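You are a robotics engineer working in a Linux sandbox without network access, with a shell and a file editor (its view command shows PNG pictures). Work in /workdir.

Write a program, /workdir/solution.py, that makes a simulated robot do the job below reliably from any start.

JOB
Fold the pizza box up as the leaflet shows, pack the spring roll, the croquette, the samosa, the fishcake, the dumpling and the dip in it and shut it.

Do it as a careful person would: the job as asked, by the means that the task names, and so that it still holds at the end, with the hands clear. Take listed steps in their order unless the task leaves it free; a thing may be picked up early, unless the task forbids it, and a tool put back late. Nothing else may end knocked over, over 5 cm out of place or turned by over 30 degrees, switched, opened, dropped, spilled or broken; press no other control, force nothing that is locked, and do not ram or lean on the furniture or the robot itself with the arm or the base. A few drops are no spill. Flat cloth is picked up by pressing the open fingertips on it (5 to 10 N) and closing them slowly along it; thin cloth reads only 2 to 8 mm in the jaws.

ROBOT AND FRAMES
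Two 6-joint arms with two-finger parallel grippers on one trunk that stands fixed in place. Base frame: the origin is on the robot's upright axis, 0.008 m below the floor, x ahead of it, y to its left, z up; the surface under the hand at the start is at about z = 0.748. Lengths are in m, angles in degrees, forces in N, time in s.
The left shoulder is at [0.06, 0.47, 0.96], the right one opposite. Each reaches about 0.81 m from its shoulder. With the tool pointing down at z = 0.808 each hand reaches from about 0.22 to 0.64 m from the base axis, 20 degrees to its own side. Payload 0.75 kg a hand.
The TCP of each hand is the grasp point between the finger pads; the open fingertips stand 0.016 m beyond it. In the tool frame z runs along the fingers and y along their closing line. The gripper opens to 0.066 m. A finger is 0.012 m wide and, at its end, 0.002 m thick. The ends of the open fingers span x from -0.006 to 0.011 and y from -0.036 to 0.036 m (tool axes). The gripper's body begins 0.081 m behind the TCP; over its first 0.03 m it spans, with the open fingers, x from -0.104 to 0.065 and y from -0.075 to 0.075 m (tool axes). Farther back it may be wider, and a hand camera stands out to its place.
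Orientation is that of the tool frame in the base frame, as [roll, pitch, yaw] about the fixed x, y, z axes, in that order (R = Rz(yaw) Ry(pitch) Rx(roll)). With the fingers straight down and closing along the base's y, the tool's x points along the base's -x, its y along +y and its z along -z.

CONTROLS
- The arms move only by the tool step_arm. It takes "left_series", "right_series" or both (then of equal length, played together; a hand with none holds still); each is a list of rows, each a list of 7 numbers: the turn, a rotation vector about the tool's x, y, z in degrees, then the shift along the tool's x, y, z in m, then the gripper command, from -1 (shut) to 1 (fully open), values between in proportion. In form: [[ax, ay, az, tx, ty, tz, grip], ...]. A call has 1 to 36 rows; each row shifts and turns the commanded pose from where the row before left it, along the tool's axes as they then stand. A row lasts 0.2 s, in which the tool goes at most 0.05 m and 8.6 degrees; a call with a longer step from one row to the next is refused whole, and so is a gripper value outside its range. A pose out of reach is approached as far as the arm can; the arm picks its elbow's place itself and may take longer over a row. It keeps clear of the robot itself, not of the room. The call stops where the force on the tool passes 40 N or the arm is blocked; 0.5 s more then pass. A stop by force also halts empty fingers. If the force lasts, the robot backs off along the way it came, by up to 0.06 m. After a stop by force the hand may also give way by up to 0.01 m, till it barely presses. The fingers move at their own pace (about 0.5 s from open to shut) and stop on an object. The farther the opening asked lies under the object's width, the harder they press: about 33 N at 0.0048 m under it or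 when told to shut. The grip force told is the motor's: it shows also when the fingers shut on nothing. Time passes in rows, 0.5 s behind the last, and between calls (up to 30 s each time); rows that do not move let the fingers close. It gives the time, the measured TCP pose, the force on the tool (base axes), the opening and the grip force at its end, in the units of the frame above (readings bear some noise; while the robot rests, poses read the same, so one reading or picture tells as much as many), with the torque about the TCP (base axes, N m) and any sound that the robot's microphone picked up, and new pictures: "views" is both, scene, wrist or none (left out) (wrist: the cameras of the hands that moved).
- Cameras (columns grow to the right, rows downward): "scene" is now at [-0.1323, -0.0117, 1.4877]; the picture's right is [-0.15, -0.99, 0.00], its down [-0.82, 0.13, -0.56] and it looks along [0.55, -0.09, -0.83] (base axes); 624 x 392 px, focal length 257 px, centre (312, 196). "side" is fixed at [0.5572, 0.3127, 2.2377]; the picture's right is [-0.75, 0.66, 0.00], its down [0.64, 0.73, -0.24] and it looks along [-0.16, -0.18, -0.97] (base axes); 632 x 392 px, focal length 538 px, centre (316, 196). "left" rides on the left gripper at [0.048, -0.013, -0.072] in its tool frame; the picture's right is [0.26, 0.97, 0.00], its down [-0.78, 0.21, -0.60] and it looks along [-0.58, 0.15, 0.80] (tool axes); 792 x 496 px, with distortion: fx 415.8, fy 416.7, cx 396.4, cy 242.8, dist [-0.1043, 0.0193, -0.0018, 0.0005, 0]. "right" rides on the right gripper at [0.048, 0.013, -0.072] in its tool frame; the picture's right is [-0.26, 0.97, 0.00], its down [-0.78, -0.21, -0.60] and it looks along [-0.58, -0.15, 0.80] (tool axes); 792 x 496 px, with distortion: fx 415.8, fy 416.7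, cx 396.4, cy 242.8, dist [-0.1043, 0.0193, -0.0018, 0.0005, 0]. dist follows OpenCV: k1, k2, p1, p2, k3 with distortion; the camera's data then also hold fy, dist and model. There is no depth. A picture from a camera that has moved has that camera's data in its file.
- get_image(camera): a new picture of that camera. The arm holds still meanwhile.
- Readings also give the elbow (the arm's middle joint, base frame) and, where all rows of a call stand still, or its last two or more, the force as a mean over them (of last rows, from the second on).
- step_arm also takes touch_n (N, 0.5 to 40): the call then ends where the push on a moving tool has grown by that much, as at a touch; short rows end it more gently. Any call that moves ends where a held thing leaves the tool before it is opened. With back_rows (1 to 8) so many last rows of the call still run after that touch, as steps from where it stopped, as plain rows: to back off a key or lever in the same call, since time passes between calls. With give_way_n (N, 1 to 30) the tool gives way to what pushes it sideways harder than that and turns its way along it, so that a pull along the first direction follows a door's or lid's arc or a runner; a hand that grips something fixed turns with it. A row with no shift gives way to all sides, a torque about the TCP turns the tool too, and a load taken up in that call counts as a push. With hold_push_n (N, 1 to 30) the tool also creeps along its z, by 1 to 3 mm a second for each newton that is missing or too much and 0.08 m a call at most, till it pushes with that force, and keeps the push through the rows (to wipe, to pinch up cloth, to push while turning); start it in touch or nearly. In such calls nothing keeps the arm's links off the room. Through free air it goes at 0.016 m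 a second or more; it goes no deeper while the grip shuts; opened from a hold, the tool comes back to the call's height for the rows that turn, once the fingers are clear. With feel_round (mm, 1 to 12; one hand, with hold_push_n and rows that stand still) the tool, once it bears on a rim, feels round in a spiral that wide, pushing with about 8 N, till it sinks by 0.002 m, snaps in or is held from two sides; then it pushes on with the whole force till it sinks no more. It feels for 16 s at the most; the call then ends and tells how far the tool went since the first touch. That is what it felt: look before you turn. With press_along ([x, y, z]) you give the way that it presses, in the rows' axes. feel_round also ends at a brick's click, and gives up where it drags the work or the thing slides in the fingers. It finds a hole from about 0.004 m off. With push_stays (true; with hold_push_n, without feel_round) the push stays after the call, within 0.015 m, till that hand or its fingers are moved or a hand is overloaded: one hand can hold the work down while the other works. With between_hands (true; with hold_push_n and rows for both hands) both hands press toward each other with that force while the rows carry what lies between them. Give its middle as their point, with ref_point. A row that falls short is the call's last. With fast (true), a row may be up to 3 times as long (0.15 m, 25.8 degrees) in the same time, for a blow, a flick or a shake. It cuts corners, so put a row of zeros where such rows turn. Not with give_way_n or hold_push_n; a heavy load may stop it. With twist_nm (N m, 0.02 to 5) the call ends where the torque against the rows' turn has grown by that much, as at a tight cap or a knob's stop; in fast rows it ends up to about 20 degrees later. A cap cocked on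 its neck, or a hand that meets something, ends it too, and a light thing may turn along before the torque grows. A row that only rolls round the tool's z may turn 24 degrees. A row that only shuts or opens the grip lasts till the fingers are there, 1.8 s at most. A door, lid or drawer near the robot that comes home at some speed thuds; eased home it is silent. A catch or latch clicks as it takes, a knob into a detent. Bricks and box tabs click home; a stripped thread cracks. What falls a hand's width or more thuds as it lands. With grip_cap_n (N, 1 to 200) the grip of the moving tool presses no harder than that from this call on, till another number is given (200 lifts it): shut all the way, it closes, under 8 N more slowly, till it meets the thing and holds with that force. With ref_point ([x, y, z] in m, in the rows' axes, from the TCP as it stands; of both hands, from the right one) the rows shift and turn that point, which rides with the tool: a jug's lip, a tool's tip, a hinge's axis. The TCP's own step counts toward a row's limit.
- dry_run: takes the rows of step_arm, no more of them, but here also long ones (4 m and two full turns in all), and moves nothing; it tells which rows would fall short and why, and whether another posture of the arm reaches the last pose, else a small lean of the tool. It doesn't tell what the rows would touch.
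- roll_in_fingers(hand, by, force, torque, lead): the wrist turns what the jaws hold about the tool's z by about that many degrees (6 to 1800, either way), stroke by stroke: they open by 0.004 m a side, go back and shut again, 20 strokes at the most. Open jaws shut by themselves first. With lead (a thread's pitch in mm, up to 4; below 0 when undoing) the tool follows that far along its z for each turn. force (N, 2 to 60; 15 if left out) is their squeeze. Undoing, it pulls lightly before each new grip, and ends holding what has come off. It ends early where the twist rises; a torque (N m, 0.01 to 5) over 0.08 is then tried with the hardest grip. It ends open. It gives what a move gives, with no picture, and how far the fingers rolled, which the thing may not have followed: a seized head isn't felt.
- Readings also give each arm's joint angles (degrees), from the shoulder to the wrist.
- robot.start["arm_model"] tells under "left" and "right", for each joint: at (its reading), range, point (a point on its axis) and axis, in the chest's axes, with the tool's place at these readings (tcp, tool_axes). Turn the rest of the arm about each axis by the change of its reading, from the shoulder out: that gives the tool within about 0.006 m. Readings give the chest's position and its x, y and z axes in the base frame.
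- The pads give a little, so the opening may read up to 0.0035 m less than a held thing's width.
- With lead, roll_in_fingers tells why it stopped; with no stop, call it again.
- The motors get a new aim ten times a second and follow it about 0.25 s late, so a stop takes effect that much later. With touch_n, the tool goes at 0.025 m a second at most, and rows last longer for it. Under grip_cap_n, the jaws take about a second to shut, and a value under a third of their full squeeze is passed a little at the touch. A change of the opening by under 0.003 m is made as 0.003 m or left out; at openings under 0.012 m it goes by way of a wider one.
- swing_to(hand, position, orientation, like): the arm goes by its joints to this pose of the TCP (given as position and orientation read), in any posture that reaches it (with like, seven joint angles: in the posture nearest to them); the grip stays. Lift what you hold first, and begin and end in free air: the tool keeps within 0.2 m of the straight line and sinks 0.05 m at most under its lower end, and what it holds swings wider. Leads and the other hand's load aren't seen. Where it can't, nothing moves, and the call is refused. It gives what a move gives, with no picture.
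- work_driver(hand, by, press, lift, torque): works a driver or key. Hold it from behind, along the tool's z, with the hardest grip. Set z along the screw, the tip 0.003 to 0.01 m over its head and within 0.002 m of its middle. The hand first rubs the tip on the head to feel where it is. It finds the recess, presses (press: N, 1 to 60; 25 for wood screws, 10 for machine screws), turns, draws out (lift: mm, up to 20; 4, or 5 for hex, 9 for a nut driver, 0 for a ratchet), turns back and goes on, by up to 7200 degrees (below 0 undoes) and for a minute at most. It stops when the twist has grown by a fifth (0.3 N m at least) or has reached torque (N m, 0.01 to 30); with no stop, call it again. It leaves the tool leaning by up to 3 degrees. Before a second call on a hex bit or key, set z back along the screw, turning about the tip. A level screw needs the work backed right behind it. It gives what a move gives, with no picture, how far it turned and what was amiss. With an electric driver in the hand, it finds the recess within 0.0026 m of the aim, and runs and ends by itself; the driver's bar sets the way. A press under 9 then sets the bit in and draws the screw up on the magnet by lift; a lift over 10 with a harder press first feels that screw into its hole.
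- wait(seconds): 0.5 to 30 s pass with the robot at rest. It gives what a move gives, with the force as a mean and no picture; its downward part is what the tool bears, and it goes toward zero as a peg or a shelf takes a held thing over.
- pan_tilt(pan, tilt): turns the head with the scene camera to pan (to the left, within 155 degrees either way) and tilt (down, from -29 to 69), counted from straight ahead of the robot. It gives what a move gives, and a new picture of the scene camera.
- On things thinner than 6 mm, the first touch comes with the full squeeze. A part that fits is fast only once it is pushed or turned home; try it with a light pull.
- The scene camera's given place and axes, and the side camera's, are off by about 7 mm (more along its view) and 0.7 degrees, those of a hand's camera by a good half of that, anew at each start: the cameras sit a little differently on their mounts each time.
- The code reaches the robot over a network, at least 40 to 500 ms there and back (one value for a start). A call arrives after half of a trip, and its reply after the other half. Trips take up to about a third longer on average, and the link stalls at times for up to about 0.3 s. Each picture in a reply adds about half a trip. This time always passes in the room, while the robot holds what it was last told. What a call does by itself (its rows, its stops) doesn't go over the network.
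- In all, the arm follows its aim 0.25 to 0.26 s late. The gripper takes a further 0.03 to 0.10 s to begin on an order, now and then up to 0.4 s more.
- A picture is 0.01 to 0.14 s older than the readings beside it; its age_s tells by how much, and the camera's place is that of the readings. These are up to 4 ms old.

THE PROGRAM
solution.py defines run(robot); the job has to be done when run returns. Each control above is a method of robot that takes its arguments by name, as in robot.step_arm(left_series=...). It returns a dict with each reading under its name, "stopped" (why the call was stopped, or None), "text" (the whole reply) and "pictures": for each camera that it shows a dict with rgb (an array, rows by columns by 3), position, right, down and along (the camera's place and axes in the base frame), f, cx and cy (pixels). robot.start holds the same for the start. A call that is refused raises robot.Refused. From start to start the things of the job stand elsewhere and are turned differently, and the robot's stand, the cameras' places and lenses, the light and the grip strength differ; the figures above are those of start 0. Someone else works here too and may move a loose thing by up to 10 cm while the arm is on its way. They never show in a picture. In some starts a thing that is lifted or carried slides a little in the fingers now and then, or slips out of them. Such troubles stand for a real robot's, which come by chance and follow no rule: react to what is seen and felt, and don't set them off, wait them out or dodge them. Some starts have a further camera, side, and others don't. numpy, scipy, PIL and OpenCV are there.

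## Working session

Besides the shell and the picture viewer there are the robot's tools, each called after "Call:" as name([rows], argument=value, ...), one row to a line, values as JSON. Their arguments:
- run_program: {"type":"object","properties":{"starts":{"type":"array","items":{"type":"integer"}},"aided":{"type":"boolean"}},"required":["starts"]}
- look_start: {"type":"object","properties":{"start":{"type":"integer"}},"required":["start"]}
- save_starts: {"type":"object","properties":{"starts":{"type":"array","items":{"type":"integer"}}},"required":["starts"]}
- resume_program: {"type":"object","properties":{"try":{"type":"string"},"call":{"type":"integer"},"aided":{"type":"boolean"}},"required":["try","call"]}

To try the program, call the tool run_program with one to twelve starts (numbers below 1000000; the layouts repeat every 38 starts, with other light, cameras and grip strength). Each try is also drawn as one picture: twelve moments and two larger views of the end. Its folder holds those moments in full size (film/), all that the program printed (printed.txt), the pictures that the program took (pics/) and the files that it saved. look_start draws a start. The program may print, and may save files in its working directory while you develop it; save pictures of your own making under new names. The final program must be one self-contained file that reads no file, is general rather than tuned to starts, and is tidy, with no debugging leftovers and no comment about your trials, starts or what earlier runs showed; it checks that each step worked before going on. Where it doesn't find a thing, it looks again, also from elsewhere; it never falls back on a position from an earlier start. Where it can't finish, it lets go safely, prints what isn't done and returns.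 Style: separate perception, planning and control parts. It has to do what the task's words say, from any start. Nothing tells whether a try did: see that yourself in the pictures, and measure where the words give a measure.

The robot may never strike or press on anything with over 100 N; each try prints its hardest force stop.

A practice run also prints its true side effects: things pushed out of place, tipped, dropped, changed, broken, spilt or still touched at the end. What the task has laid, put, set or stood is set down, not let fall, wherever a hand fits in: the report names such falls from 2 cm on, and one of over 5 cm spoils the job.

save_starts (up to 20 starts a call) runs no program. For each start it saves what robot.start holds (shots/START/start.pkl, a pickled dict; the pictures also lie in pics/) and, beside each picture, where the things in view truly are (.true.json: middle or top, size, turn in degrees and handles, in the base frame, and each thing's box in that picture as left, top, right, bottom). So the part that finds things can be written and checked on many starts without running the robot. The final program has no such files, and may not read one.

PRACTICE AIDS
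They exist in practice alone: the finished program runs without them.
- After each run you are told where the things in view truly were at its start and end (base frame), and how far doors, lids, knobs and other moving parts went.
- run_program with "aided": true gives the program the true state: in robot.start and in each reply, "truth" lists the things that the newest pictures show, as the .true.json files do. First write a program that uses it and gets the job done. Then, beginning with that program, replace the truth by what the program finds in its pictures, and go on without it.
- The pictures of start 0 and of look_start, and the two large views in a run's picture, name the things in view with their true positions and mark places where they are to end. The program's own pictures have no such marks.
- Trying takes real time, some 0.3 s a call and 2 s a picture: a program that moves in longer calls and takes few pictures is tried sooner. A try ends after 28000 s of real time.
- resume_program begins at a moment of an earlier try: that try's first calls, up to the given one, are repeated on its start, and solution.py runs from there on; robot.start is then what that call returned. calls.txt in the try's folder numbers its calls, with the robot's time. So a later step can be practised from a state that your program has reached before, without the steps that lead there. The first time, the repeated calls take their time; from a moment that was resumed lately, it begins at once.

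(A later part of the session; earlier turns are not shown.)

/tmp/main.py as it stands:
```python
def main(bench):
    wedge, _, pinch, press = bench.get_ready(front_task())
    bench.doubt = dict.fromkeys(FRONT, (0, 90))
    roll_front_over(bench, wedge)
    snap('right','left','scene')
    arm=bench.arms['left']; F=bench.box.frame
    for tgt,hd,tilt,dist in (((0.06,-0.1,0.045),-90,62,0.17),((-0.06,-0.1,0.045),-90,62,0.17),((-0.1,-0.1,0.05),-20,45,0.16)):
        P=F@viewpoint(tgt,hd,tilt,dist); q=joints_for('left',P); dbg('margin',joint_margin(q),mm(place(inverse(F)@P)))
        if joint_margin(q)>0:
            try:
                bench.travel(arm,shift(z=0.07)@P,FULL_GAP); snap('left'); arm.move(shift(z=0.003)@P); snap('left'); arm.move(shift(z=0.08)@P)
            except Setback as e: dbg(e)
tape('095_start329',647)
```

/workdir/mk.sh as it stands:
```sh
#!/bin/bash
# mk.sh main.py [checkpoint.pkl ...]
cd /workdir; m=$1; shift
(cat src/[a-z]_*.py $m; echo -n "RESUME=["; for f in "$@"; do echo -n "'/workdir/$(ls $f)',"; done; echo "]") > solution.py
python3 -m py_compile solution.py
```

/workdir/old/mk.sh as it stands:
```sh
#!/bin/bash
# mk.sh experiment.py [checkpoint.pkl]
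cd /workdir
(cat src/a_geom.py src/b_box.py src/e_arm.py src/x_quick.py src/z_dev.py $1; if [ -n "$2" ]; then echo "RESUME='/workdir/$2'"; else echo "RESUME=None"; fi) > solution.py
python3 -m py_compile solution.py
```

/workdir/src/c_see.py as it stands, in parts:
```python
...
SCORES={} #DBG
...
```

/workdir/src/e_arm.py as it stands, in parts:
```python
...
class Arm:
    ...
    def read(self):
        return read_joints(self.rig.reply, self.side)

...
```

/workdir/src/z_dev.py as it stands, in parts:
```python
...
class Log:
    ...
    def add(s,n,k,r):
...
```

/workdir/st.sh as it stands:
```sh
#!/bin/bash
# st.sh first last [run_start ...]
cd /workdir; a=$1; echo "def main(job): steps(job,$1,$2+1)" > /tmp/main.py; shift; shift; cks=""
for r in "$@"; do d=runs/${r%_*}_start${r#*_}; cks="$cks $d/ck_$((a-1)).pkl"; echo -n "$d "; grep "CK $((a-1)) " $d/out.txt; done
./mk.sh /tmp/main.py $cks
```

```bash
cd /workdir && cat src/c_see.py | cut -c1-200 | head -300
```

```text
# ===========================================================================
# Perception: pictures
# ===========================================================================

CAMERAS = (*HANDS, "scene")
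CARD_WARMTH = 0.31  # logarithm of the card's red over blue, against the table's
NOT_CARD = np.array([-2.75, 0, 3.75])  # colour weights that give 0 on card, however lit, and 1 on the table
BRIGHT = np.full(3, 2 / 3)
FIELD = at_height(list(product(np.arange(-1.3, 1.3, 0.016), np.arange(-0.85, 0.85, 0.016))), 1)  # rays through a picture
Edges = namedtuple("Edges", "parts points pixels normals weights")


class Calibration:
    """What has been learnt about the arms and the cameras."""

    def __init__(self):
        self.offsets = {side: np.zeros(6) for side in HANDS}  # true joint angles less the read ones
        self.mounts = {camera: np.zeros(6) for camera in CAMERAS}  # steps from the nominal camera poses
        self.gains = {camera: np.ones(3) for camera in CAMERAS}  # colour gains that make the table grey


class View:
    """A picture with the stance that the robot had for it."""

    def __init__(self, reply, camera, calibration):
        self.camera, self.calibration, self.picture = camera, calibration, reply["pictures"][camera]
        self.joints = {side: read_joints(reply, side) for side in HANDS}
        self.gaps = {side: reply[f"{side}_finger_gap"] for side in HANDS}
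        self.hidden = self.robot_mask()
        colour = cv2.GaussianBlur(self.picture["rgb"].astype(np.float32), (0, 0), 1.0) + 3
        self.colour = colour / np.percentile(colour[..., 0][~self.hidden], 80)

    @property
    def eye(self):
        """The camera's pose by the present calibration."""
        if self.camera in HANDS:
            side = self.camera
            nominal = forward(side, self.joints[side] + self.calibration.offsets[side]) @ CAMERA_MOUNT[side]
        else:
            nominal = shift(*self.picture["position"]) @ axes(self.picture["along"], np.array(self.picture["right"]))
        return nominal @ step_pose(self.calibration.mounts[self.camera])

    def project(self, points, eye):
        lens = self.picture
        x, y, z = np.moveaxis((points - place(eye)) @ eye[:3, :3], -1, 0)
        x, y = x / np.maximum(z, 0.002), y / np.maximum(z, 0.002)
        if lens.get("dist") is not None:
            k1, k2, p1, p2, k3 = lens["dist"]
            r2 = np.minimum(x * x + y * y, 4)
            gain = 1 + r2 * (k1 + r2 * (k2 + r2 * k3)) + 2 * np.clip(p1 * y + p2 * x, -0.1, 0.1)
            x, y = x * gain + p2 * r2, y * gain + p1 * r2
        return np.stack([lens["f"] * x + lens["cx"], lens.get("fy", lens["f"]) * y + lens["cy"]], -1)

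    def pixels_a_metre(self, points, eye):
        return self.picture["f"] / np.maximum((points - place(eye)) @ eye[:3, 2], 0.04)

    def robot_mask(self):
        mask, eye = np.zeros(self.picture["rgb"].shape[:2], np.uint8), self.eye
        far = apply(eye, 2 * FIELD)
        for pixel in self.project(far[depth_behind(ROBOT_BODY, place(eye), far) < 0], eye).astype(int).tolist():
            cv2.circle(mask, pixel, 6, 1, -1)
        for side in HANDS:
            if side == self.camera:
                sections = ((0.002, 0.006, 0.004), (-0.03, 0.016, 0.012), (-0.045, 0.023, 0.021), (-0.062, 0.031, 0.03))
                finger = np.array([(x, self.gaps[side] / 2 + y, z) for z, half, thick in sections
                                   for x in (-half, half) for y in (-0.002, thick)])
                mount = CAMERA_MOUNT[side] @ step_pose(self.calibration.mounts[side])
                for s in 1, -1:
                    cv2.fillConvexPoly(mask, cv2.convexHull(np.int32(self.project(finger * (1, s, 1), mount))), 1)
            else:
                balls = arm_balls(side, self.joints[side] + self.calibration.offsets[side], self.gaps[side])
                radii = (BALL_RADII + 0.006) * self.pixels_a_metre(balls, eye)
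                ahead = (balls - place(eye)) @ eye[:3, 2] > 0.03
                for middle, radius in zip(self.project(balls, eye)[ahead], radii[ahead]):
                    cv2.circle(mask, middle.astype(int).tolist(), int(radius), 1, -1)
        return mask > 0

    @cached_property
    def open_colour(self):
        return np.where(self.hidden[..., None], np.nan, self.colour).astype(np.float32)

    def colours(self, pixels):
        """Colours at pixels, the lit table being about (1, 1, 1); NaN on the robot and outside the picture."""
        grid = np.float32(np.clip(pixels, -9, 9999)).reshape(-1, pixels.shape[-2], 2)
        found = cv2.remap(self.open_colour, grid, None, cv2.INTER_LINEAR, borderValue=(np.nan,) * 3)
        return found.reshape(*pixels.shape[:-1], 3) * self.calibration.gains[self.camera]

    def across(self, points, along, outward, eye):
        """Pixels of points on an edge, and the picture's direction straight out across the edge."""
        pixels = self.project(points, eye)
        normals = unit((self.project(points + 1e-4 * along, eye) - pixels)[..., ::-1] * (1, -1))
        out = np.sum(normals * (self.project(points + 1e-4 * outward, eye) - pixels), -1, keepdims=True)
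        return pixels, np.where(out < 0, -normals, normals)


def warmth(colours):
    return np.log(colours[..., 0] / colours[..., 2])


def strongest_rise(profiles, steps, reach, either_way=False):
    """Where along each profile (sampled at the steps, in pixels) it rises most within reach, and by how much."""
    rise, steps = profiles[:, 8:] - profiles[:, :-8], steps[4:-4]
    rise = np.nan_to_num(np.where(either_way, abs(rise), rise))
    best = (rise * np.maximum(1 - (steps / (reach + 2)) ** 4, 0)).argmax(1)
    strength = rise[np.arange(len(rise)), best]
    share = np.maximum(rise - 0.7 * strength[:, None], 0) * (abs(steps - steps[best, None]) < 3.5)
    return share @ steps / (share.sum(1) + 1e-9), strength


# ===========================================================================
# Perception: finding things in views from above
# ===========================================================================

class Grid:
    """Level cells over a part of the table."""

    def __init__(self, low, high, cell):
        self.low, self.cell = np.asarray(low, float), cell
        self.xy = np.stack(np.meshgrid(*[np.arange(a, b, cell) for a, b in zip(low, high)], indexing="ij"), -1)

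    def cells(self, points):
        return (points[..., :2] - self.low) / self.cell

    def covered(self, frame, outlines):
        return filled([self.cells(apply(frame, at_height(outline, 0))) for outline in outlines], self.xy.shape[:2])

    def colours(self, views, z, solids=()):
        """The median of what the views show at the height z; NaN where none shows it."""
        points = at_height(self.xy.reshape(-1, 2), z)
        layers = []
        for view in views:
            pixels = view.project(points, view.eye)
            pixels[depth_behind([*ROBOT_BODY, *solids], place(view.eye), points) < 0] = -9
            layers.append(view.colours(pixels.reshape(self.xy.shape)))
        layers = np.array(layers)
        order = np.argsort(layers.sum(-1, keepdims=True), 0)
        middle = np.take_along_axis(order, np.isfinite(layers[..., :1]).sum(0, keepdims=True) // 2, 0)
        return np.take_along_axis(layers, middle, 0)[0]

    def search(self, layers, band, yaws, spread=(0, 0), bonus=0):
        """Where a pattern fits best: score, x, y and yaw.

        Each layer gives outlines, a map of what belongs inside them and one of what belongs in a band round them.
        Seen aslant, the top and the foot of a rounded thing stand off its outline by the spread.
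        """
        size = max(np.linalg.norm(outline, axis=1).max() for outlines, _, _ in layers for outline in outlines)
        half = int((size + band + np.linalg.norm(spread)) / self.cell) + 1
        found = []
        for yaw in yaws:
            score = np.zeros(self.xy.shape[:2]) + bonus
            for outlines, inside, outside in layers:
                turned = [outline @ turn(Z, -yaw)[:2, :2] for outline in outlines]
                shape = filled([np.vstack([rim, 0.7 * rim + spread, 0.7 * rim - spread]) / self.cell + half for rim in turned],
                               (2 * half + 1,) * 2)
                ring = (distance_transform_edt(~shape) * self.cell < band) & ~shape
                for values, mask in (inside, shape), (outside, ring):
                    score += cv2.filter2D(np.float32(np.nan_to_num(values)), -1, np.float32(mask / mask.sum()),
                                          borderType=cv2.BORDER_CONSTANT) / (2 * len(layers))
            best = cv2.GaussianBlur(score, (0, 0), 0.002 / self.cell).argmax()
            found.append((score.flat[best], *self.xy.reshape(-1, 2)[best], yaw))
        return max(found)


def filled(polygons, shape):
    mask = np.zeros(shape, np.uint8)
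    for polygon in polygons:
        cv2.fillConvexPoly(mask, cv2.convexHull(np.int32(np.round(polygon[:, ::-1] * 16))), 1, shift=4)
    return mask > 0


def likeness(value, wanted, within):
    """1 near the wanted value, 0 at the given distance from it, -1 far off."""
    return np.clip(2.5 * (1 - abs(value - wanted) / within), -1, 1)


TABLE_GRID = Grid((0.0, -0.7), (1.0, 0.95), 0.004)
TABLE_GUESS = 0.742


def learn_table_colour(views, world=None):
    """Sets each camera's gains by the table round the blank or, before that is found, by the brightest ground."""
    if world is None:
        points = at_height(Grid((0.25, -0.3), (0.55, 0.6), 0.01).xy.reshape(-1, 2), TABLE_GUESS)
    else:
        away = distance_transform_edt(~TABLE_GRID.covered(world.box.frame, BLANK_OUTLINES)) * TABLE_GRID.cell
        points = at_height(TABLE_GRID.xy[(away > 0.012) & (away < 0.04)], world.table_height)
    for camera in CAMERAS:
        colours = np.vstack([view.colours(view.project(points, view.eye)) for view in views if view.camera == camera])
        colours = colours[np.isfinite(colours[:, 0])]
        if len(colours) > 50:
            colours = colours[colours[:, 2] >= np.percentile(colours[:, 2], 85 if world is None else 40)]
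            views[0].calibration.gains[camera] *= np.median(colours[:, :1] / colours, axis=0)


def find_things(views, table_height):
    """Finds the flat blank, the board and the leaflet."""
    def found(name, layers, yaws, taken=False):
        score, x, y, yaw = TABLE_GRID.search(layers, 0.028, yaws, bonus=-1.0 * taken)
        SCORES[name]=score #DBG
        if score < 0.33:
            raise Setback(f"the {name} was not found")
        return flat_pose(x, y, table_height, yaw)

    colours = TABLE_GRID.colours(views, table_height + 0.005)
    card = likeness(warmth(colours), CARD_WARMTH + 0.06, 0.22)
    box = found("blank", [(BLANK_OUTLINES, card, -card)], range(-90, 91, 2))
    slate = np.minimum(likeness(warmth(colours), -0.4, 0.22), likeness(colours[..., 2], 0.55, 0.35))
    board = found("board", [([BOARD_OUTLINE], slate, likeness(warmth(colours), 0.1, 0.25))], range(0, 180, 3))
    layers = []
    for outline in LEAFLET_PICTURES:
        middle = apply(LEAFLET_FACE, at_height(outline, 0)).mean(0)
        warm = warmth(TABLE_GRID.colours(views, table_height + middle[2]))
        layers.append(([circle(0.03) + middle[:2]], likeness(warm, 0.5, 0.35), likeness(warm, -0.1, 0.22)))
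    leaflet = found("leaflet", layers, range(-60, 61, 2), TABLE_GRID.covered(box, [np.vstack(BLANK_OUTLINES)]))
    return World(Box(box @ shift(z=CARD / 2)), board, leaflet)


def map_table(views, world):
    """For each cell, how far it lies within the table, and how far from the other things that lie there."""
    def depth_within(mask):
        return (distance_transform_edt(mask) - distance_transform_edt(~mask)) * TABLE_GRID.cell

    def smoothed(mask):
        return cv2.medianBlur(np.uint8(mask), 7) > 0

    colours = TABLE_GRID.colours(views, world.table_height, [LEAFLET.at(world.leaflet)])
    known = (TABLE_GRID.covered(world.box.frame, BLANK_OUTLINES) | TABLE_GRID.covered(world.board, [BOARD_OUTLINE])
             | TABLE_GRID.covered(world.leaflet, [rectangle(0.12, 0.23) + (0.1, 0)]))
    gaudy = smoothed((warmth(colours) > 0.6) | (colours[..., 0] > 1.3 * colours[..., 1])) & (depth_within(known) < -0.03)
    pieces, _ = label(smoothed(known | ((warmth(colours) > -0.09) & (colours[..., 0] > 0.45))) & ~gaudy)
    ground = pieces == pieces[tuple(TABLE_GRID.cells(place(world.box.frame)).astype(int))]
    ground &= filled([np.argwhere(ground & (depth_within(known) < -0.012))], ground.shape)  # the blank may overhang
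    before_edge = (np.cumsum(ground, 0) == 0) & ground.any(0)
    return np.array([depth_within(ground), depth_within((ground | before_edge) & ~gaudy)])


def roundness(colours, radius):
    """How well the edges at the radius (in cells) round each cell follow a circle, from -1 to 1."""
    def twice_turned(vectors, faint):
        return vectors ** 2 / (abs(vectors) ** 2 + faint ** 2)

    down, across = np.gradient(cv2.GaussianBlur(np.log(colours[..., 1]), (0, 0), 0.8))
    edges = twice_turned(np.nan_to_num(down + 1j * across), 0.012)
    steps = np.arange(-int(radius) - 2, int(radius) + 3)
    spokes = steps[:, None] + 1j * steps
    ring = np.maximum(2 - abs(abs(spokes) - radius), 0)
    return fftconvolve(edges, twice_turned(spokes.conj(), 0.1) * ring / ring.sum(), "same").real


def food_cues(colours, food, cell):
    """Maps of what speaks for the food's inside, for its surroundings and, as white hardly stands out, for its rim."""
    warm, red = warmth(colours), np.log(colours[..., 0] / colours[..., 1])
    if food.tint[0] > CARD_WARMTH:
        kind = np.minimum(likeness(warm, 1.2, 0.62), likeness(red / np.maximum(warm, 0.1), 0.37, 0.2))
        hue = likeness(red / np.maximum(warm, 0.1), food.tint[1] / food.tint[0], 0.08)
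        return np.minimum(kind, 0.75 + 0.25 * hue), -kind, np.zeros(kind.shape)
    kind = np.minimum(likeness(warm, 0, 0.28), likeness(colours[..., 0], 1.4, 0.9))
    hue = likeness(2 * red - warm, 2 * food.tint[1] - food.tint[0], 0.1)
    return np.minimum(kind, 0.75 + 0.25 * hue), 0.3 * (kind < 0), roundness(colours, food.outline.max() / cell) - 0.6


def find_foods(views, names, middle, reach, height, solids=()):
    """Finds those of the foods that stand at the given height within reach of a place; their frames by name."""
    grid = Grid(middle[:2] - reach - 0.05, middle[:2] + reach + 0.05, 0.0015)
    taken, found = np.zeros(grid.xy.shape[:2], bool), {}
    eyes = np.array([place(view.eye) - height * Z for view in views])
    steepness = (1 + (cdist(eyes[:, :2], grid.xy.reshape(-1, 2)) / eyes[:, 2:]) ** 2).reshape(-1, 1, *taken.shape) ** -4

    @cache
    def cues(name):
        food = FOODS[name]
        maps = np.array([food_cues(grid.colours([view], height + food.height * food.widest, solids), food, grid.cell)
                         for view in views])
        weights = steepness * np.isfinite(maps[:, :1])
        return *np.nansum(weights * maps[:, :2], 0) / (weights.sum(0) + 1e-6), maps[:, 2].max(0)

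    def search(name):
        food, (inside, outside, rim) = FOODS[name], cues(name)
        spread = 0.85 * food.height * (1 - food.widest) * np.mean((middle - eyes)[:, :2] / eyes[:, 2:], 0)
        layer = [food.outline], np.where(taken, -1, inside), np.where(taken, 0.3, outside)
        return grid.search([layer], 0.007, range(0, food.period, 12 if reach else 3), spread, rim), name

    while len(found) < len(names):
        (score, x, y, yaw), name = max(search(name) for name in names if name not in found)
        SCORES[name]=score #DBG
        if score < 0.45:
            break
        found[name] = flat_pose(x, y, height, yaw)
        taken |= grid.covered(found[name], [1.1 * FOODS[name].outline])
    return found


SCORES={} #DBG
# ===========================================================================
# Perception: fitting the models to the edges in the pictures
# ===========================================================================

PARTS = [*PANELS, "board", "leaflet"]
```

```bash
cd /workdir && cat > final.sh <<'E'
#!/bin/bash
cd /workdir; cat src/[a-y]_*.py | grep -v "#DBG" > ${1:-solution.py}; python3 -m py_compile ${1:-solution.py}
python3 - ${1:-solution.py} <<'P'
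import ast,re,sys
s=open(sys.argv[1]).read(); t=ast.parse(s); names=set()
for n in ast.walk(t):
    if isinstance(n,(ast.FunctionDef,ast.ClassDef)): names.add(n.name)
    elif isinstance(n,ast.Name) and isinstance(n.ctx,ast.Store): names.add(n.id)
    elif isinstance(n,ast.alias): names.add(n.asname or n.name)
    elif isinstance(n,ast.arg): names.add(n.arg)
    elif isinstance(n,ast.Attribute) and isinstance(n.ctx,ast.Store): names.add(n.attr)
print('unused:',[n for n in sorted(names) if len(re.findall(r'\b%s\b'%n,s))<2])
for f in ast.walk(t):
    if isinstance(f,ast.FunctionDef):
        st={n.id for n in ast.walk(f) if isinstance(n,ast.Name) and isinstance(n.ctx,ast.Store)}|{a.arg for a in f.args.args}; ld={n.id for n in ast.walk(f) if isinstance(n,ast.Name) and isinstance(n.ctx,ast.Load)}
        if st-ld-{'_','self'}: print('unused local',f.name,st-ld-{'_','self'})
print(len(s.splitlines()),'lines; longest',max(map(len,s.splitlines())),'; debris',re.findall(r'dbg|snap\(|SCORES|truth|pickle|open\(',s))
P
E
chmod +x final.sh; ./final.sh /tmp/final.py; rm -rf old/src_100; cp -r src old/src_100; ./st.sh 0 14
```

```text
unused: []
2574 lines; longest 131 ; debris []
```

Call:
run_program(starts=[342,343,344,345,346,347,353,358,359,360,361,379])

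```text
start 342: the program ran to its end; ended at 917 s after 527 calls; force stops 0; side effects: none; picture: runs/100_start342/film.png
truly, at the start (base frame, m): pizza box middle [0.317, 0.192, 0.736], turned 21.0 degrees; spring roll middle [0.489, -0.351, 0.757], turned 4.0 degrees; pizza box inside top [0.316, 0.194, 0.738], turned 21.0 degrees; croquette middle [0.529, -0.283, 0.758], turned -5.0 degrees; samosa middle [0.443, -0.268, 0.755], turned 10.0 degrees; fishcake middle [0.534, -0.203, 0.754], turned 0.0 degrees; dumpling middle [0.45, -0.188, 0.758], turned -8.0 degrees; dip middle [0.49, -0.118, 0.76], turned 15.0 degrees; chopping board middle [0.489, -0.233, 0.74], turned 0.0 degrees; pizza box left front ear middle [0.247, 0.023, 0.736], turned to -0.0 degrees (shut 90.0, open 0.0); pizza box wall top middle [0.375, 0.042, 0.736], turned to -0.0 degrees (shut 90.0, open 0.0); pizza box inner wall middle [0.386, 0.016, 0.736], turned to 0.0 degrees (shut 90.0, open 0.0); pizza box front wall middle [0.365, 0.069, 0.736], turned to -0.0 degrees (shut 90.0, open 0.0); pizza box left side middle [0.198, 0.146, 0.736], turned to 0.0 degrees (shut 90.0, open 0.0); pizza box right front ear middle [0.483, 0.115, 0.736], turned to -0.0 degrees (shut 90.0, open 0.0); pizza box right side middle [0.435, 0.238, 0.736], turned to 0.0 degrees (shut 90.0, open 0.0)
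truly, at the end (base frame, m): pizza box middle [0.353, 0.472, 0.737], turned -44.0 degrees; spring roll middle [0.489, -0.351, 0.757], turned 4.0 degrees; pizza box inside top [0.354, 0.473, 0.738], turned -44.0 degrees; croquette middle [0.529, -0.283, 0.758], turned -5.0 degrees; samosa middle [0.443, -0.268, 0.755], turned 10.0 degrees; fishcake middle [0.534, -0.203, 0.754], turned 0.0 degrees; dumpling middle [0.45, -0.188, 0.758], turned -8.0 degrees; dip middle [0.49, -0.118, 0.76], turned 15.0 degrees; pizza box front wall middle [0.261, 0.377, 0.737], turned to 0.0 degrees (shut 90.0, open 0.0); pizza box wall top middle [0.24, 0.356, 0.737], turned to -0.0 degrees (shut 90.0, open 0.0); pizza box right front ear middle [0.343, 0.296, 0.758], turned to -0.0 degrees (shut 90.0, open 0.0); pizza box right side middle [0.435, 0.391, 0.758], turned to 57.9 degrees (shut 90.0, open 0.0); pizza box inner wall middle [0.221, 0.336, 0.737], turned to 0.0 degrees (shut 90.0, open 0.0); pizza box left front ear middle [0.17, 0.465, 0.737], turned to 0.2 degrees (shut 90.0, open 0.0); pizza box left side middle [0.262, 0.56, 0.737], turned to 0.5 degrees (shut 90.0, open 0.0); pizza box right back ear middle [0.518, 0.491, 0.764], turned to 24.5 degrees (shut 90.0, open 0.0)
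truly, parts that move: pizza box left front ear turns from 90 (shut) to 0 (open) degrees: -0 at the start, -0 to 0.4 on the way, 0.2 at the end; pizza box wall top turns from 90 (shut) to 0 (open) degrees: -0 at the start, -0 to -0 on the way, -0 at the end; pizza box inner wall turns from 90 (shut) to 0 (open) degrees: 0 at the start, 0 to 0 on the way, 0 at the end; pizza box front wall turns from 90 (shut) to 0 (open) degrees: -0 at the start, -0 to 0.5 on the way, 0 at the end; pizza box left side turns from 90 (shut) to 0 (open) degrees: 0 at the start, -0.3 to 0.5 on the way, 0.5 at the end; pizza box right front ear turns from 90 (shut) to 0 (open) degrees: -0 at the start, -0 to -0 on the way, -0 at the end; pizza box right side turns from 90 (shut) to 0 (open) degrees: 0 at the start, -0.1 to 99 on the way, 57.9 at the end; pizza box back wall turns from 90 (shut) to 0 (open) degrees: -0 at the start, -2.7 to 0.1 on the way, -0 at the end
Trying to find the things: the leaflet was not found
Trying to find the things: the leaflet was not found
Trying to fold the sides up: the left hand missed the card
Trying to fold the sides up: the left hand missed the card
Trying to fold the sides up: the left hand missed the card
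Trying to fold the sides up: the left hand missed the card
Trying to fold the sides up: the left hand missed the card
Trying to fold the sides up: the left hand missed the card

start 343: the program ran to its end; ended at 1828 s after 914 calls; force stops 0; side effects: none; picture: runs/100_start343/film.png
truly, at the start (base frame, m): pizza box middle [0.328, 0.188, 0.749], turned 16.0 degrees; spring roll middle [0.446, -0.078, 0.77], turned -150.0 degrees; pizza box inside top [0.328, 0.19, 0.751], turned 16.0 degrees; croquette middle [0.44, -0.157, 0.771], turned -159.0 degrees; samosa middle [0.523, -0.132, 0.768], turned -144.0 degrees; fishcake middle [0.471, -0.231, 0.767], turned -154.0 degrees; dumpling middle [0.554, -0.207, 0.771], turned -162.0 degrees; dip middle [0.549, -0.287, 0.773], turned -139.0 degrees; chopping board middle [0.498, -0.184, 0.753], turned -154.0 degrees; pizza box front wall middle [0.364, 0.061, 0.749], turned to -0.0 degrees (shut 90.0, open 0.0); pizza box wall top middle [0.372, 0.033, 0.749], turned to -0.0 degrees (shut 90.0, open 0.0); pizza box inner wall middle [0.379, 0.006, 0.749], turned to 0.0 degrees (shut 90.0, open 0.0); pizza box left front ear middle [0.242, 0.026, 0.749], turned to -0.0 degrees (shut 90.0, open 0.0); pizza box left side middle [0.206, 0.154, 0.749], turned to 0.0 degrees (shut 90.0, open 0.0); pizza box right front ear middle [0.486, 0.095, 0.749], turned to -0.0 degrees (shut 90.0, open 0.0); pizza box right side middle [0.451, 0.222, 0.749], turned to 0.0 degrees (shut 90.0, open 0.0)
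truly, at the end (base frame, m): pizza box middle [0.313, 0.074, 0.749], turned -8.0 degrees; spring roll middle [0.268, 0.113, 0.763], turned -97.0 degrees; pizza box inside top [0.314, 0.076, 0.751], turned -8.0 degrees; croquette middle [0.368, 0.085, 0.764], turned -101.0 degrees; samosa middle [0.329, 0.125, 0.761], turned -98.0 degrees; fishcake middle [0.309, 0.068, 0.76], turned -162.0 degrees; dumpling middle [0.346, 0.019, 0.764], turned -175.0 degrees; dip middle [0.269, 0.033, 0.766], turned -147.0 degrees; pizza box back wall middle [0.328, 0.181, 0.775], turned to 88.7 degrees (shut 90.0, open 0.0); pizza box right back ear middle [0.4, 0.167, 0.775], turned to 89.9 degrees (shut 90.0, open 0.0); pizza box leaflet middle [0.618, 0.269, 0.88], turned -89.0 degrees; chopping board middle [0.498, -0.184, 0.753], turned -154.0 degrees; pizza box lid middle [0.314, 0.08, 0.798], turned to 92.3 degrees (shut 90.0, open 0.0); pizza box left lid wing middle [0.219, 0.09, 0.778], turned to 93.2 degrees (shut 90.0, open 0.0); pizza box left side middle [0.213, 0.088, 0.775], turned to 90.2 degrees (shut 90.0, open 0.0)
truly, parts that move: pizza box front wall turns from 90 (shut) to 0 (open) degrees: -0 at the start, -3.4 to 91.3 on the way, 89.4 at the end; pizza box wall top turns from 90 (shut) to 0 (open) degrees: -0 at the start, -0.1 to 98.4 on the way, 89.8 at the end; pizza box inner wall turns from 90 (shut) to 0 (open) degrees: 0 at the start, 0 to 104.6 on the way, 89.4 at the end; pizza box left front ear turns from 90 (shut) to 0 (open) degrees: -0 at the start, -5.7 to 158.3 on the way, 89.6 at the end; pizza box left side turns from 90 (shut) to 0 (open) degrees: 0 at the start, 0 to 138.2 on the way, 90.2 at the end; pizza box right front ear turns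 from 90 (shut) to 0 (open) degrees: -0 at the start, -7.8 to 157.7 on the way, 89.6 at the end; pizza box right side turns from 90 (shut) to 0 (open) degrees: 0 at the start, -0.1 to 139.7 on the way, 89.4 at the end; pizza box back wall turns from 90 (shut) to 0 (open) degrees: -0 at the start, -0.7 to 90.6 on the way, 88.7 at the end

start 344: the program ran to its end; ended at 2435 s after 1190 calls; force stops 1, the hardest at 40 N; side effects: none; picture: runs/100_start344/film.png
truly, at the start (base frame, m): pizza box middle [0.439, 0.197, 0.736], turned -13.0 degrees; spring roll middle [0.336, -0.151, 0.756], turned -93.0 degrees; pizza box inside top [0.439, 0.198, 0.737], turned -13.0 degrees; croquette middle [0.398, -0.199, 0.757], turned -102.0 degrees; samosa middle [0.423, -0.115, 0.755], turned -87.0 degrees; fishcake middle [0.477, -0.214, 0.753], turned -97.0 degrees; dumpling middle [0.502, -0.131, 0.757], turned -105.0 degrees; dip middle [0.567, -0.179, 0.76], turned -82.0 degrees; pizza box left front ear middle [0.285, 0.096, 0.736], turned to -0.0 degrees (shut 90.0, open 0.0); pizza box front wall middle [0.409, 0.068, 0.736], turned to -0.0 degrees (shut 90.0, open 0.0); pizza box wall top middle [0.402, 0.04, 0.736], turned to -0.0 degrees (shut 90.0, open 0.0); pizza box inner wall middle [0.396, 0.012, 0.736], turned to 0.0 degrees (shut 90.0, open 0.0); chopping board middle [0.453, -0.165, 0.739], turned -97.0 degrees; pizza box left side middle [0.315, 0.225, 0.736], turned to 0.0 degrees (shut 90.0, open 0.0); pizza box right front ear middle [0.533, 0.039, 0.736], turned to -0.0 degrees (shut 90.0, open 0.0); pizza box right side middle [0.563, 0.168, 0.736], turned to 0.0 degrees (shut 90.0, open 0.0)
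truly, at the end (base frame, m): pizza box middle [0.39, 0.109, 0.736], turned 8.0 degrees; spring roll middle [0.333, 0.141, 0.749], turned 100.0 degrees; croquette middle [0.438, 0.133, 0.75], turned -80.0 degrees; samosa middle [0.384, 0.168, 0.748], turned 34.0 degrees; fishcake middle [0.384, 0.101, 0.746], turned -119.0 degrees; dumpling middle [0.435, 0.067, 0.75], turned -128.0 degrees; dip middle [0.36, 0.063, 0.753], turned -67.0 degrees; pizza box left back ear middle [0.303, 0.201, 0.761], turned to 89.6 degrees (shut 90.0, open 0.0); pizza box back wall middle [0.375, 0.215, 0.762], turned to 87.6 degrees (shut 90.0, open 0.0); pizza box right back ear middle [0.448, 0.221, 0.762], turned to 90.3 degrees (shut 90.0, open 0.0); pizza box lid middle [0.389, 0.116, 0.787], turned to 92.6 degrees (shut 90.0, open 0.0); pizza box left lid wing middle [0.294, 0.099, 0.766], turned to 93.6 degrees (shut 90.0, open 0.0); chopping board middle [0.453, -0.165, 0.739], turned -97.0 degrees; pizza box left side middle [0.289, 0.095, 0.762], turned to 89.9 degrees (shut 90.0, open 0.0)
truly, parts that move: pizza box left front ear turns from 90 (shut) to 0 (open) degrees: -0 at the start, -4.2 to 158.2 on the way, 89.6 at the end; pizza box front wall turns from 90 (shut) to 0 (open) degrees: -0 at the start, -0.9 to 91.3 on the way, 89.4 at the end; pizza box wall top turns from 90 (shut) to 0 (open) degrees: -0 at the start, -0.1 to 98.6 on the way, 89.6 at the end; pizza box inner wall turns from 90 (shut) to 0 (open) degrees: 0 at the start, -0.1 to 109 on the way, 89.6 at the end; pizza box left side turns from 90 (shut) to 0 (open) degrees: 0 at the start, -0.1 to 137.3 on the way, 89.9 at the end; pizza box right front ear turns from 90 (shut) to 0 (open) degrees: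 -0 at the start, -12.7 to 156.2 on the way, 89.6 at the end; pizza box right side turns from 90 (shut) to 0 (open) degrees: 0 at the start, 0 to 141.2 on the way, 89.5 at the end; pizza box left back ear turns from 90 (shut) to 0 (open) degrees: 0 at the start, -4.2 to 159.1 on the way, 89.6 at the end
Trying to fold the sides up: the left arm was stopped in row 1 (left hand): the force on the tool passed its limit at 40 N (the readings are from after the stop); the commanded pose is now the measured one
Trying to fold the sides up: a pose is out of the left arm's reach
Trying to fold the sides up: the left hand missed the card
Trying to roll the front wall over: the fingers do not get down beside the front wall

start 345: the program ran to its end; ended at 1945 s after 1087 calls; force stops 0; side effects: none; picture: runs/100_start345/film.png
truly, at the start (base frame, m): pizza box middle [0.425, 0.165, 0.748], turned 2.0 degrees; spring roll middle [0.651, -0.311, 0.768], turned 77.0 degrees; pizza box inside top [0.425, 0.166, 0.749], turned 2.0 degrees; croquette middle [0.597, -0.253, 0.769], turned 68.0 degrees; samosa middle [0.558, -0.331, 0.767], turned 83.0 degrees; fishcake middle [0.523, -0.225, 0.765], turned 73.0 degrees; dumpling middle [0.483, -0.301, 0.769], turned 65.0 degrees; dip middle [0.428, -0.242, 0.772], turned 88.0 degrees; chopping board middle [0.538, -0.276, 0.751], turned 73.0 degrees; pizza box left front ear middle [0.302, 0.029, 0.748], turned to -0.0 degrees (shut 90.0, open 0.0); pizza box wall top middle [0.43, 0.004, 0.748], turned to -0.0 degrees (shut 90.0, open 0.0); pizza box inner wall middle [0.43, -0.025, 0.748], turned to 0.0 degrees (shut 90.0, open 0.0); pizza box front wall middle [0.429, 0.032, 0.748],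 turned to -0.0 degrees (shut 90.0, open 0.0); pizza box left side middle [0.298, 0.161, 0.748], turned to 0.0 degrees (shut 90.0, open 0.0); pizza box right front ear middle [0.556, 0.036, 0.748], turned to -0.0 degrees (shut 90.0, open 0.0); pizza box left back ear middle [0.294, 0.293, 0.748], turned to 0.0 degrees (shut 90.0, open 0.0)
truly, at the end (base frame, m): pizza box middle [0.36, 0.062, 0.748], turned 1.0 degrees; spring roll middle [0.308, 0.094, 0.761], turned 91.0 degrees; pizza box inside top [0.36, 0.064, 0.749], turned 1.0 degrees; croquette middle [0.41, 0.081, 0.762], turned 91.0 degrees; samosa middle [0.363, 0.106, 0.76], turned 153.0 degrees; fishcake middle [0.361, 0.055, 0.758], turned 73.0 degrees; dumpling middle [0.4, 0.014, 0.762], turned 65.0 degrees; dip middle [0.324, 0.011, 0.765], turned 89.0 degrees; pizza box left back ear middle [0.286, 0.163, 0.774], turned to 91.9 degrees (shut 90.0, open 0.0); pizza box back wall middle [0.359, 0.17, 0.774], turned to 87.7 degrees (shut 90.0, open 0.0); pizza box right back ear middle [0.432, 0.166, 0.774], turned to 91.9 degrees (shut 90.0, open 0.0); chopping board middle [0.538, -0.276, 0.751], turned 73.0 degrees; pizza box lid middle [0.36, 0.069, 0.801], turned to 90.9 degrees (shut 90.0, open 0.0)
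truly, parts that move: pizza box left front ear turns from 90 (shut) to 0 (open) degrees: -0 at the start, -7.8 to 158.5 on the way, 89.6 at the end; pizza box wall top turns from 90 (shut) to 0 (open) degrees: -0 at the start, -0 to 95.9 on the way, 89.6 at the end; pizza box inner wall turns from 90 (shut) to 0 (open) degrees: 0 at the start, 0 to 109.1 on the way, 89.6 at the end; pizza box front wall turns from 90 (shut) to 0 (open) degrees: -0 at the start, -1.3 to 91.3 on the way, 89.4 at the end; pizza box left side turns from 90 (shut) to 0 (open) degrees: 0 at the start, 0 to 139.2 on the way, 89.4 at the end; pizza box right front ear turns from 90 (shut) to 0 (open) degrees: -0 at the start, -3.4 to 159.3 on the way, 89.6 at the end; pizza box left back ear turns from 90 (shut) to 0 (open) degrees: 0 at the start, -7.1 to 158.5 on the way, 91.9 at the end; pizza box right side turns from 90 (shut) to 0 (open) degrees: 0 at the start, -0.1 to 136.8 on the way, 89.4 at the end
Trying to fold the sides up: the left hand missed the card
Trying to fold the sides up: the left hand missed the card
Trying to fold the sides up: the left hand missed the card
Trying to fold the sides up: the left hand missed the card
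Trying to fold the sides up: the left hand missed the card

start 346: the program ran to its end; ended at 2436 s after 1115 calls; force stops 0; side effects: none; picture: runs/100_start346/film.png
truly, at the start (base frame, m): pizza box middle [0.387, 0.142, 0.747], turned 11.0 degrees; spring roll middle [0.417, -0.245, 0.768], turned -114.0 degrees; pizza box inside top [0.387, 0.144, 0.749], turned 11.0 degrees; croquette middle [0.458, -0.312, 0.769], turned -123.0 degrees; samosa middle [0.511, -0.243, 0.766], turned -108.0 degrees; fishcake middle [0.527, -0.353, 0.765], turned -118.0 degrees; dumpling middle [0.58, -0.285, 0.769], turned -126.0 degrees; dip middle [0.623, -0.353, 0.771], turned -103.0 degrees; pizza box front wall middle [0.412, 0.012, 0.747], turned to -0.0 degrees (shut 90.0, open 0.0); pizza box left front ear middle [0.287, -0.012, 0.747], turned to -0.0 degrees (shut 90.0, open 0.0); pizza box left side middle [0.262, 0.118, 0.747], turned to 0.0 degrees (shut 90.0, open 0.0); pizza box wall top middle [0.417, -0.016, 0.747], turned to -0.0 degrees (shut 90.0, open 0.0); pizza box inner wall middle [0.422, -0.044, 0.747], turned to 0.0 degrees (shut 90.0, open 0.0); pizza box right front ear middle [0.536, 0.035, 0.747], turned to -0.0 degrees (shut 90.0, open 0.0); pizza box right side middle [0.512, 0.166, 0.747], turned to 0.0 degrees (shut 90.0, open 0.0); chopping board middle [0.521, -0.3, 0.751], turned -118.0 degrees
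truly, at the end (base frame, m): pizza box middle [0.356, 0.068, 0.747], turned -9.0 degrees; spring roll middle [0.31, 0.109, 0.761], turned -93.0 degrees; pizza box inside top [0.357, 0.069, 0.749], turned -9.0 degrees; croquette middle [0.408, 0.076, 0.762], turned -97.0 degrees; samosa middle [0.364, 0.12, 0.759], turned -159.0 degrees; fishcake middle [0.359, 0.059, 0.758], turned -127.0 degrees; dumpling middle [0.389, 0.011, 0.762], turned -136.0 degrees; dip middle [0.311, 0.025, 0.764], turned -110.0 degrees; pizza box left back ear middle [0.3, 0.181, 0.773], turned to 89.5 degrees (shut 90.0, open 0.0); pizza box back wall middle [0.372, 0.174, 0.773], turned to 87.6 degrees (shut 90.0, open 0.0); chopping board middle [0.522, -0.299, 0.751], turned -118.0 degrees; pizza box left lid wing middle [0.262, 0.085, 0.778], turned to 93.1 degrees (shut 90.0, open 0.0); pizza box lid middle [0.357, 0.075, 0.798], turned to 92.7 degrees (shut 90.0, open 0.0)
truly, parts that move: pizza box front wall turns from 90 (shut) to 0 (open) degrees: -0 at the start, -2.9 to 91.2 on the way, 89.4 at the end; pizza box left front ear turns from 90 (shut) to 0 (open) degrees: -0 at the start, -11.6 to 157.9 on the way, 89.6 at the end; pizza box left side turns from 90 (shut) to 0 (open) degrees: 0 at the start, -0.1 to 140.6 on the way, 90.2 at the end; pizza box wall top turns from 90 (shut) to 0 (open) degrees: -0 at the start, -0 to 98.4 on the way, 89.7 at the end; pizza box inner wall turns from 90 (shut) to 0 (open) degrees: 0 at the start, 0 to 106.2 on the way, 89.5 at the end; pizza box right front ear turns from 90 (shut) to 0 (open) degrees: -0 at the start, -11.6 to 155.9 on the way, 89.6 at the end; pizza box right side turns from 90 (shut) to 0 (open) degrees: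 0 at the start, -0.1 to 141.5 on the way, 89.4 at the end; pizza box back wall turns from 90 (shut) to 0 (open) degrees: -0 at the start, -11.2 to 90.6 on the way, 87.6 at the end
Trying to fold the sides up: the left hand missed the card
Trying to fold the sides up: the left hand missed the card
Trying to fold the sides up: the left hand missed the card
Trying to fold the sides up: the left hand missed the card

start 347: the program ran to its end; ended at 2221 s after 1109 calls; force stops 0; side effects: none; picture: runs/100_start347/film.png
truly, at the start (base frame, m): pizza box middle [0.336, 0.27, 0.736], turned -13.0 degrees; spring roll middle [0.443, -0.037, 0.757], turned -141.0 degrees; pizza box inside top [0.336, 0.271, 0.738], turned -13.0 degrees; croquette middle [0.449, -0.116, 0.758], turned -150.0 degrees; samosa middle [0.528, -0.078, 0.755], turned -135.0 degrees; fishcake middle [0.491, -0.184, 0.754], turned -145.0 degrees; dumpling middle [0.569, -0.147, 0.758], turned -153.0 degrees; dip middle [0.577, -0.227, 0.76], turned -130.0 degrees; pizza box right front ear middle [0.43, 0.112, 0.736], turned to -0.0 degrees (shut 90.0, open 0.0); pizza box front wall middle [0.306, 0.141, 0.736], turned to -0.0 degrees (shut 90.0, open 0.0); pizza box wall top middle [0.3, 0.113, 0.736], turned to -0.0 degrees (shut 90.0, open 0.0); pizza box inner wall middle [0.294, 0.085, 0.736], turned to 0.0 degrees (shut 90.0, open 0.0); pizza box right side middle [0.46, 0.242, 0.736], turned to 0.0 degrees (shut 90.0, open 0.0); pizza box left front ear middle [0.183, 0.169, 0.736], turned to -0.0 degrees (shut 90.0, open 0.0); pizza box left side middle [0.212, 0.298, 0.736], turned to 0.0 degrees (shut 90.0, open 0.0); pizza box right back ear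 middle [0.489, 0.37, 0.736], turned to 0.0 degrees (shut 90.0, open 0.0)
truly, at the end (base frame, m): pizza box middle [0.336, 0.143, 0.736], turned 1.0 degrees; spring roll middle [0.282, 0.184, 0.75], turned 93.0 degrees; pizza box inside top [0.336, 0.145, 0.738], turned 1.0 degrees; croquette middle [0.387, 0.165, 0.751], turned -87.0 degrees; samosa middle [0.344, 0.205, 0.748], turned -63.0 degrees; dip middle [0.301, 0.098, 0.753], turned -128.0 degrees; pizza box left back ear middle [0.262, 0.246, 0.762], turned to 89.6 degrees (shut 90.0, open 0.0); pizza box back wall middle [0.335, 0.25, 0.762], turned to 88.2 degrees (shut 90.0, open 0.0); pizza box lid middle [0.336, 0.149, 0.785], turned to 93.4 degrees (shut 90.0, open 0.0); pizza box left lid wing middle [0.24, 0.145, 0.764], turned to 93.6 degrees (shut 90.0, open 0.0); pizza box left side middle [0.234, 0.142, 0.762], turned to 89.7 degrees (shut 90.0, open 0.0); pizza box right lid wing middle [0.432, 0.148, 0.764], turned to 92.4 degrees (shut 90.0, open 0.0); pizza box right side middle [0.438, 0.144, 0.762], turned to 89.5 degrees (shut 90.0, open 0.0)
truly, parts that move: pizza box right front ear turns from 90 (shut) to 0 (open) degrees: -0 at the start, -6.2 to 155.7 on the way, 89.6 at the end; pizza box front wall turns from 90 (shut) to 0 (open) degrees: -0 at the start, -1.4 to 91.4 on the way, 89.4 at the end; pizza box wall top turns from 90 (shut) to 0 (open) degrees: -0 at the start, -0.1 to 98.1 on the way, 89.8 at the end; pizza box inner wall turns from 90 (shut) to 0 (open) degrees: 0 at the start, 0 to 103.6 on the way, 89.4 at the end; pizza box right side turns from 90 (shut) to 0 (open) degrees: 0 at the start, -0.1 to 138.3 on the way, 89.5 at the end; pizza box left front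 ear turns from 90 (shut) to 0 (open) degrees: -0 at the start, -4 to 159 on the way, 89.6 at the end; pizza box left side turns from 90 (shut) to 0 (open) degrees: 0 at the start, -0.1 to 137.2 on the way, 89.7 at the end; pizza box right back ear turns from 90 (shut) to 0 (open) degrees: 0 at the start, -5.9 to 156.9 on the way, 93.3 at the end
Trying to fold the sides up: the left hand missed the card

start 353: the program ran to its end; ended at 1003 s after 607 calls; force stops 1, the hardest at 40 N; side effects: none; picture: runs/100_start353/film.png
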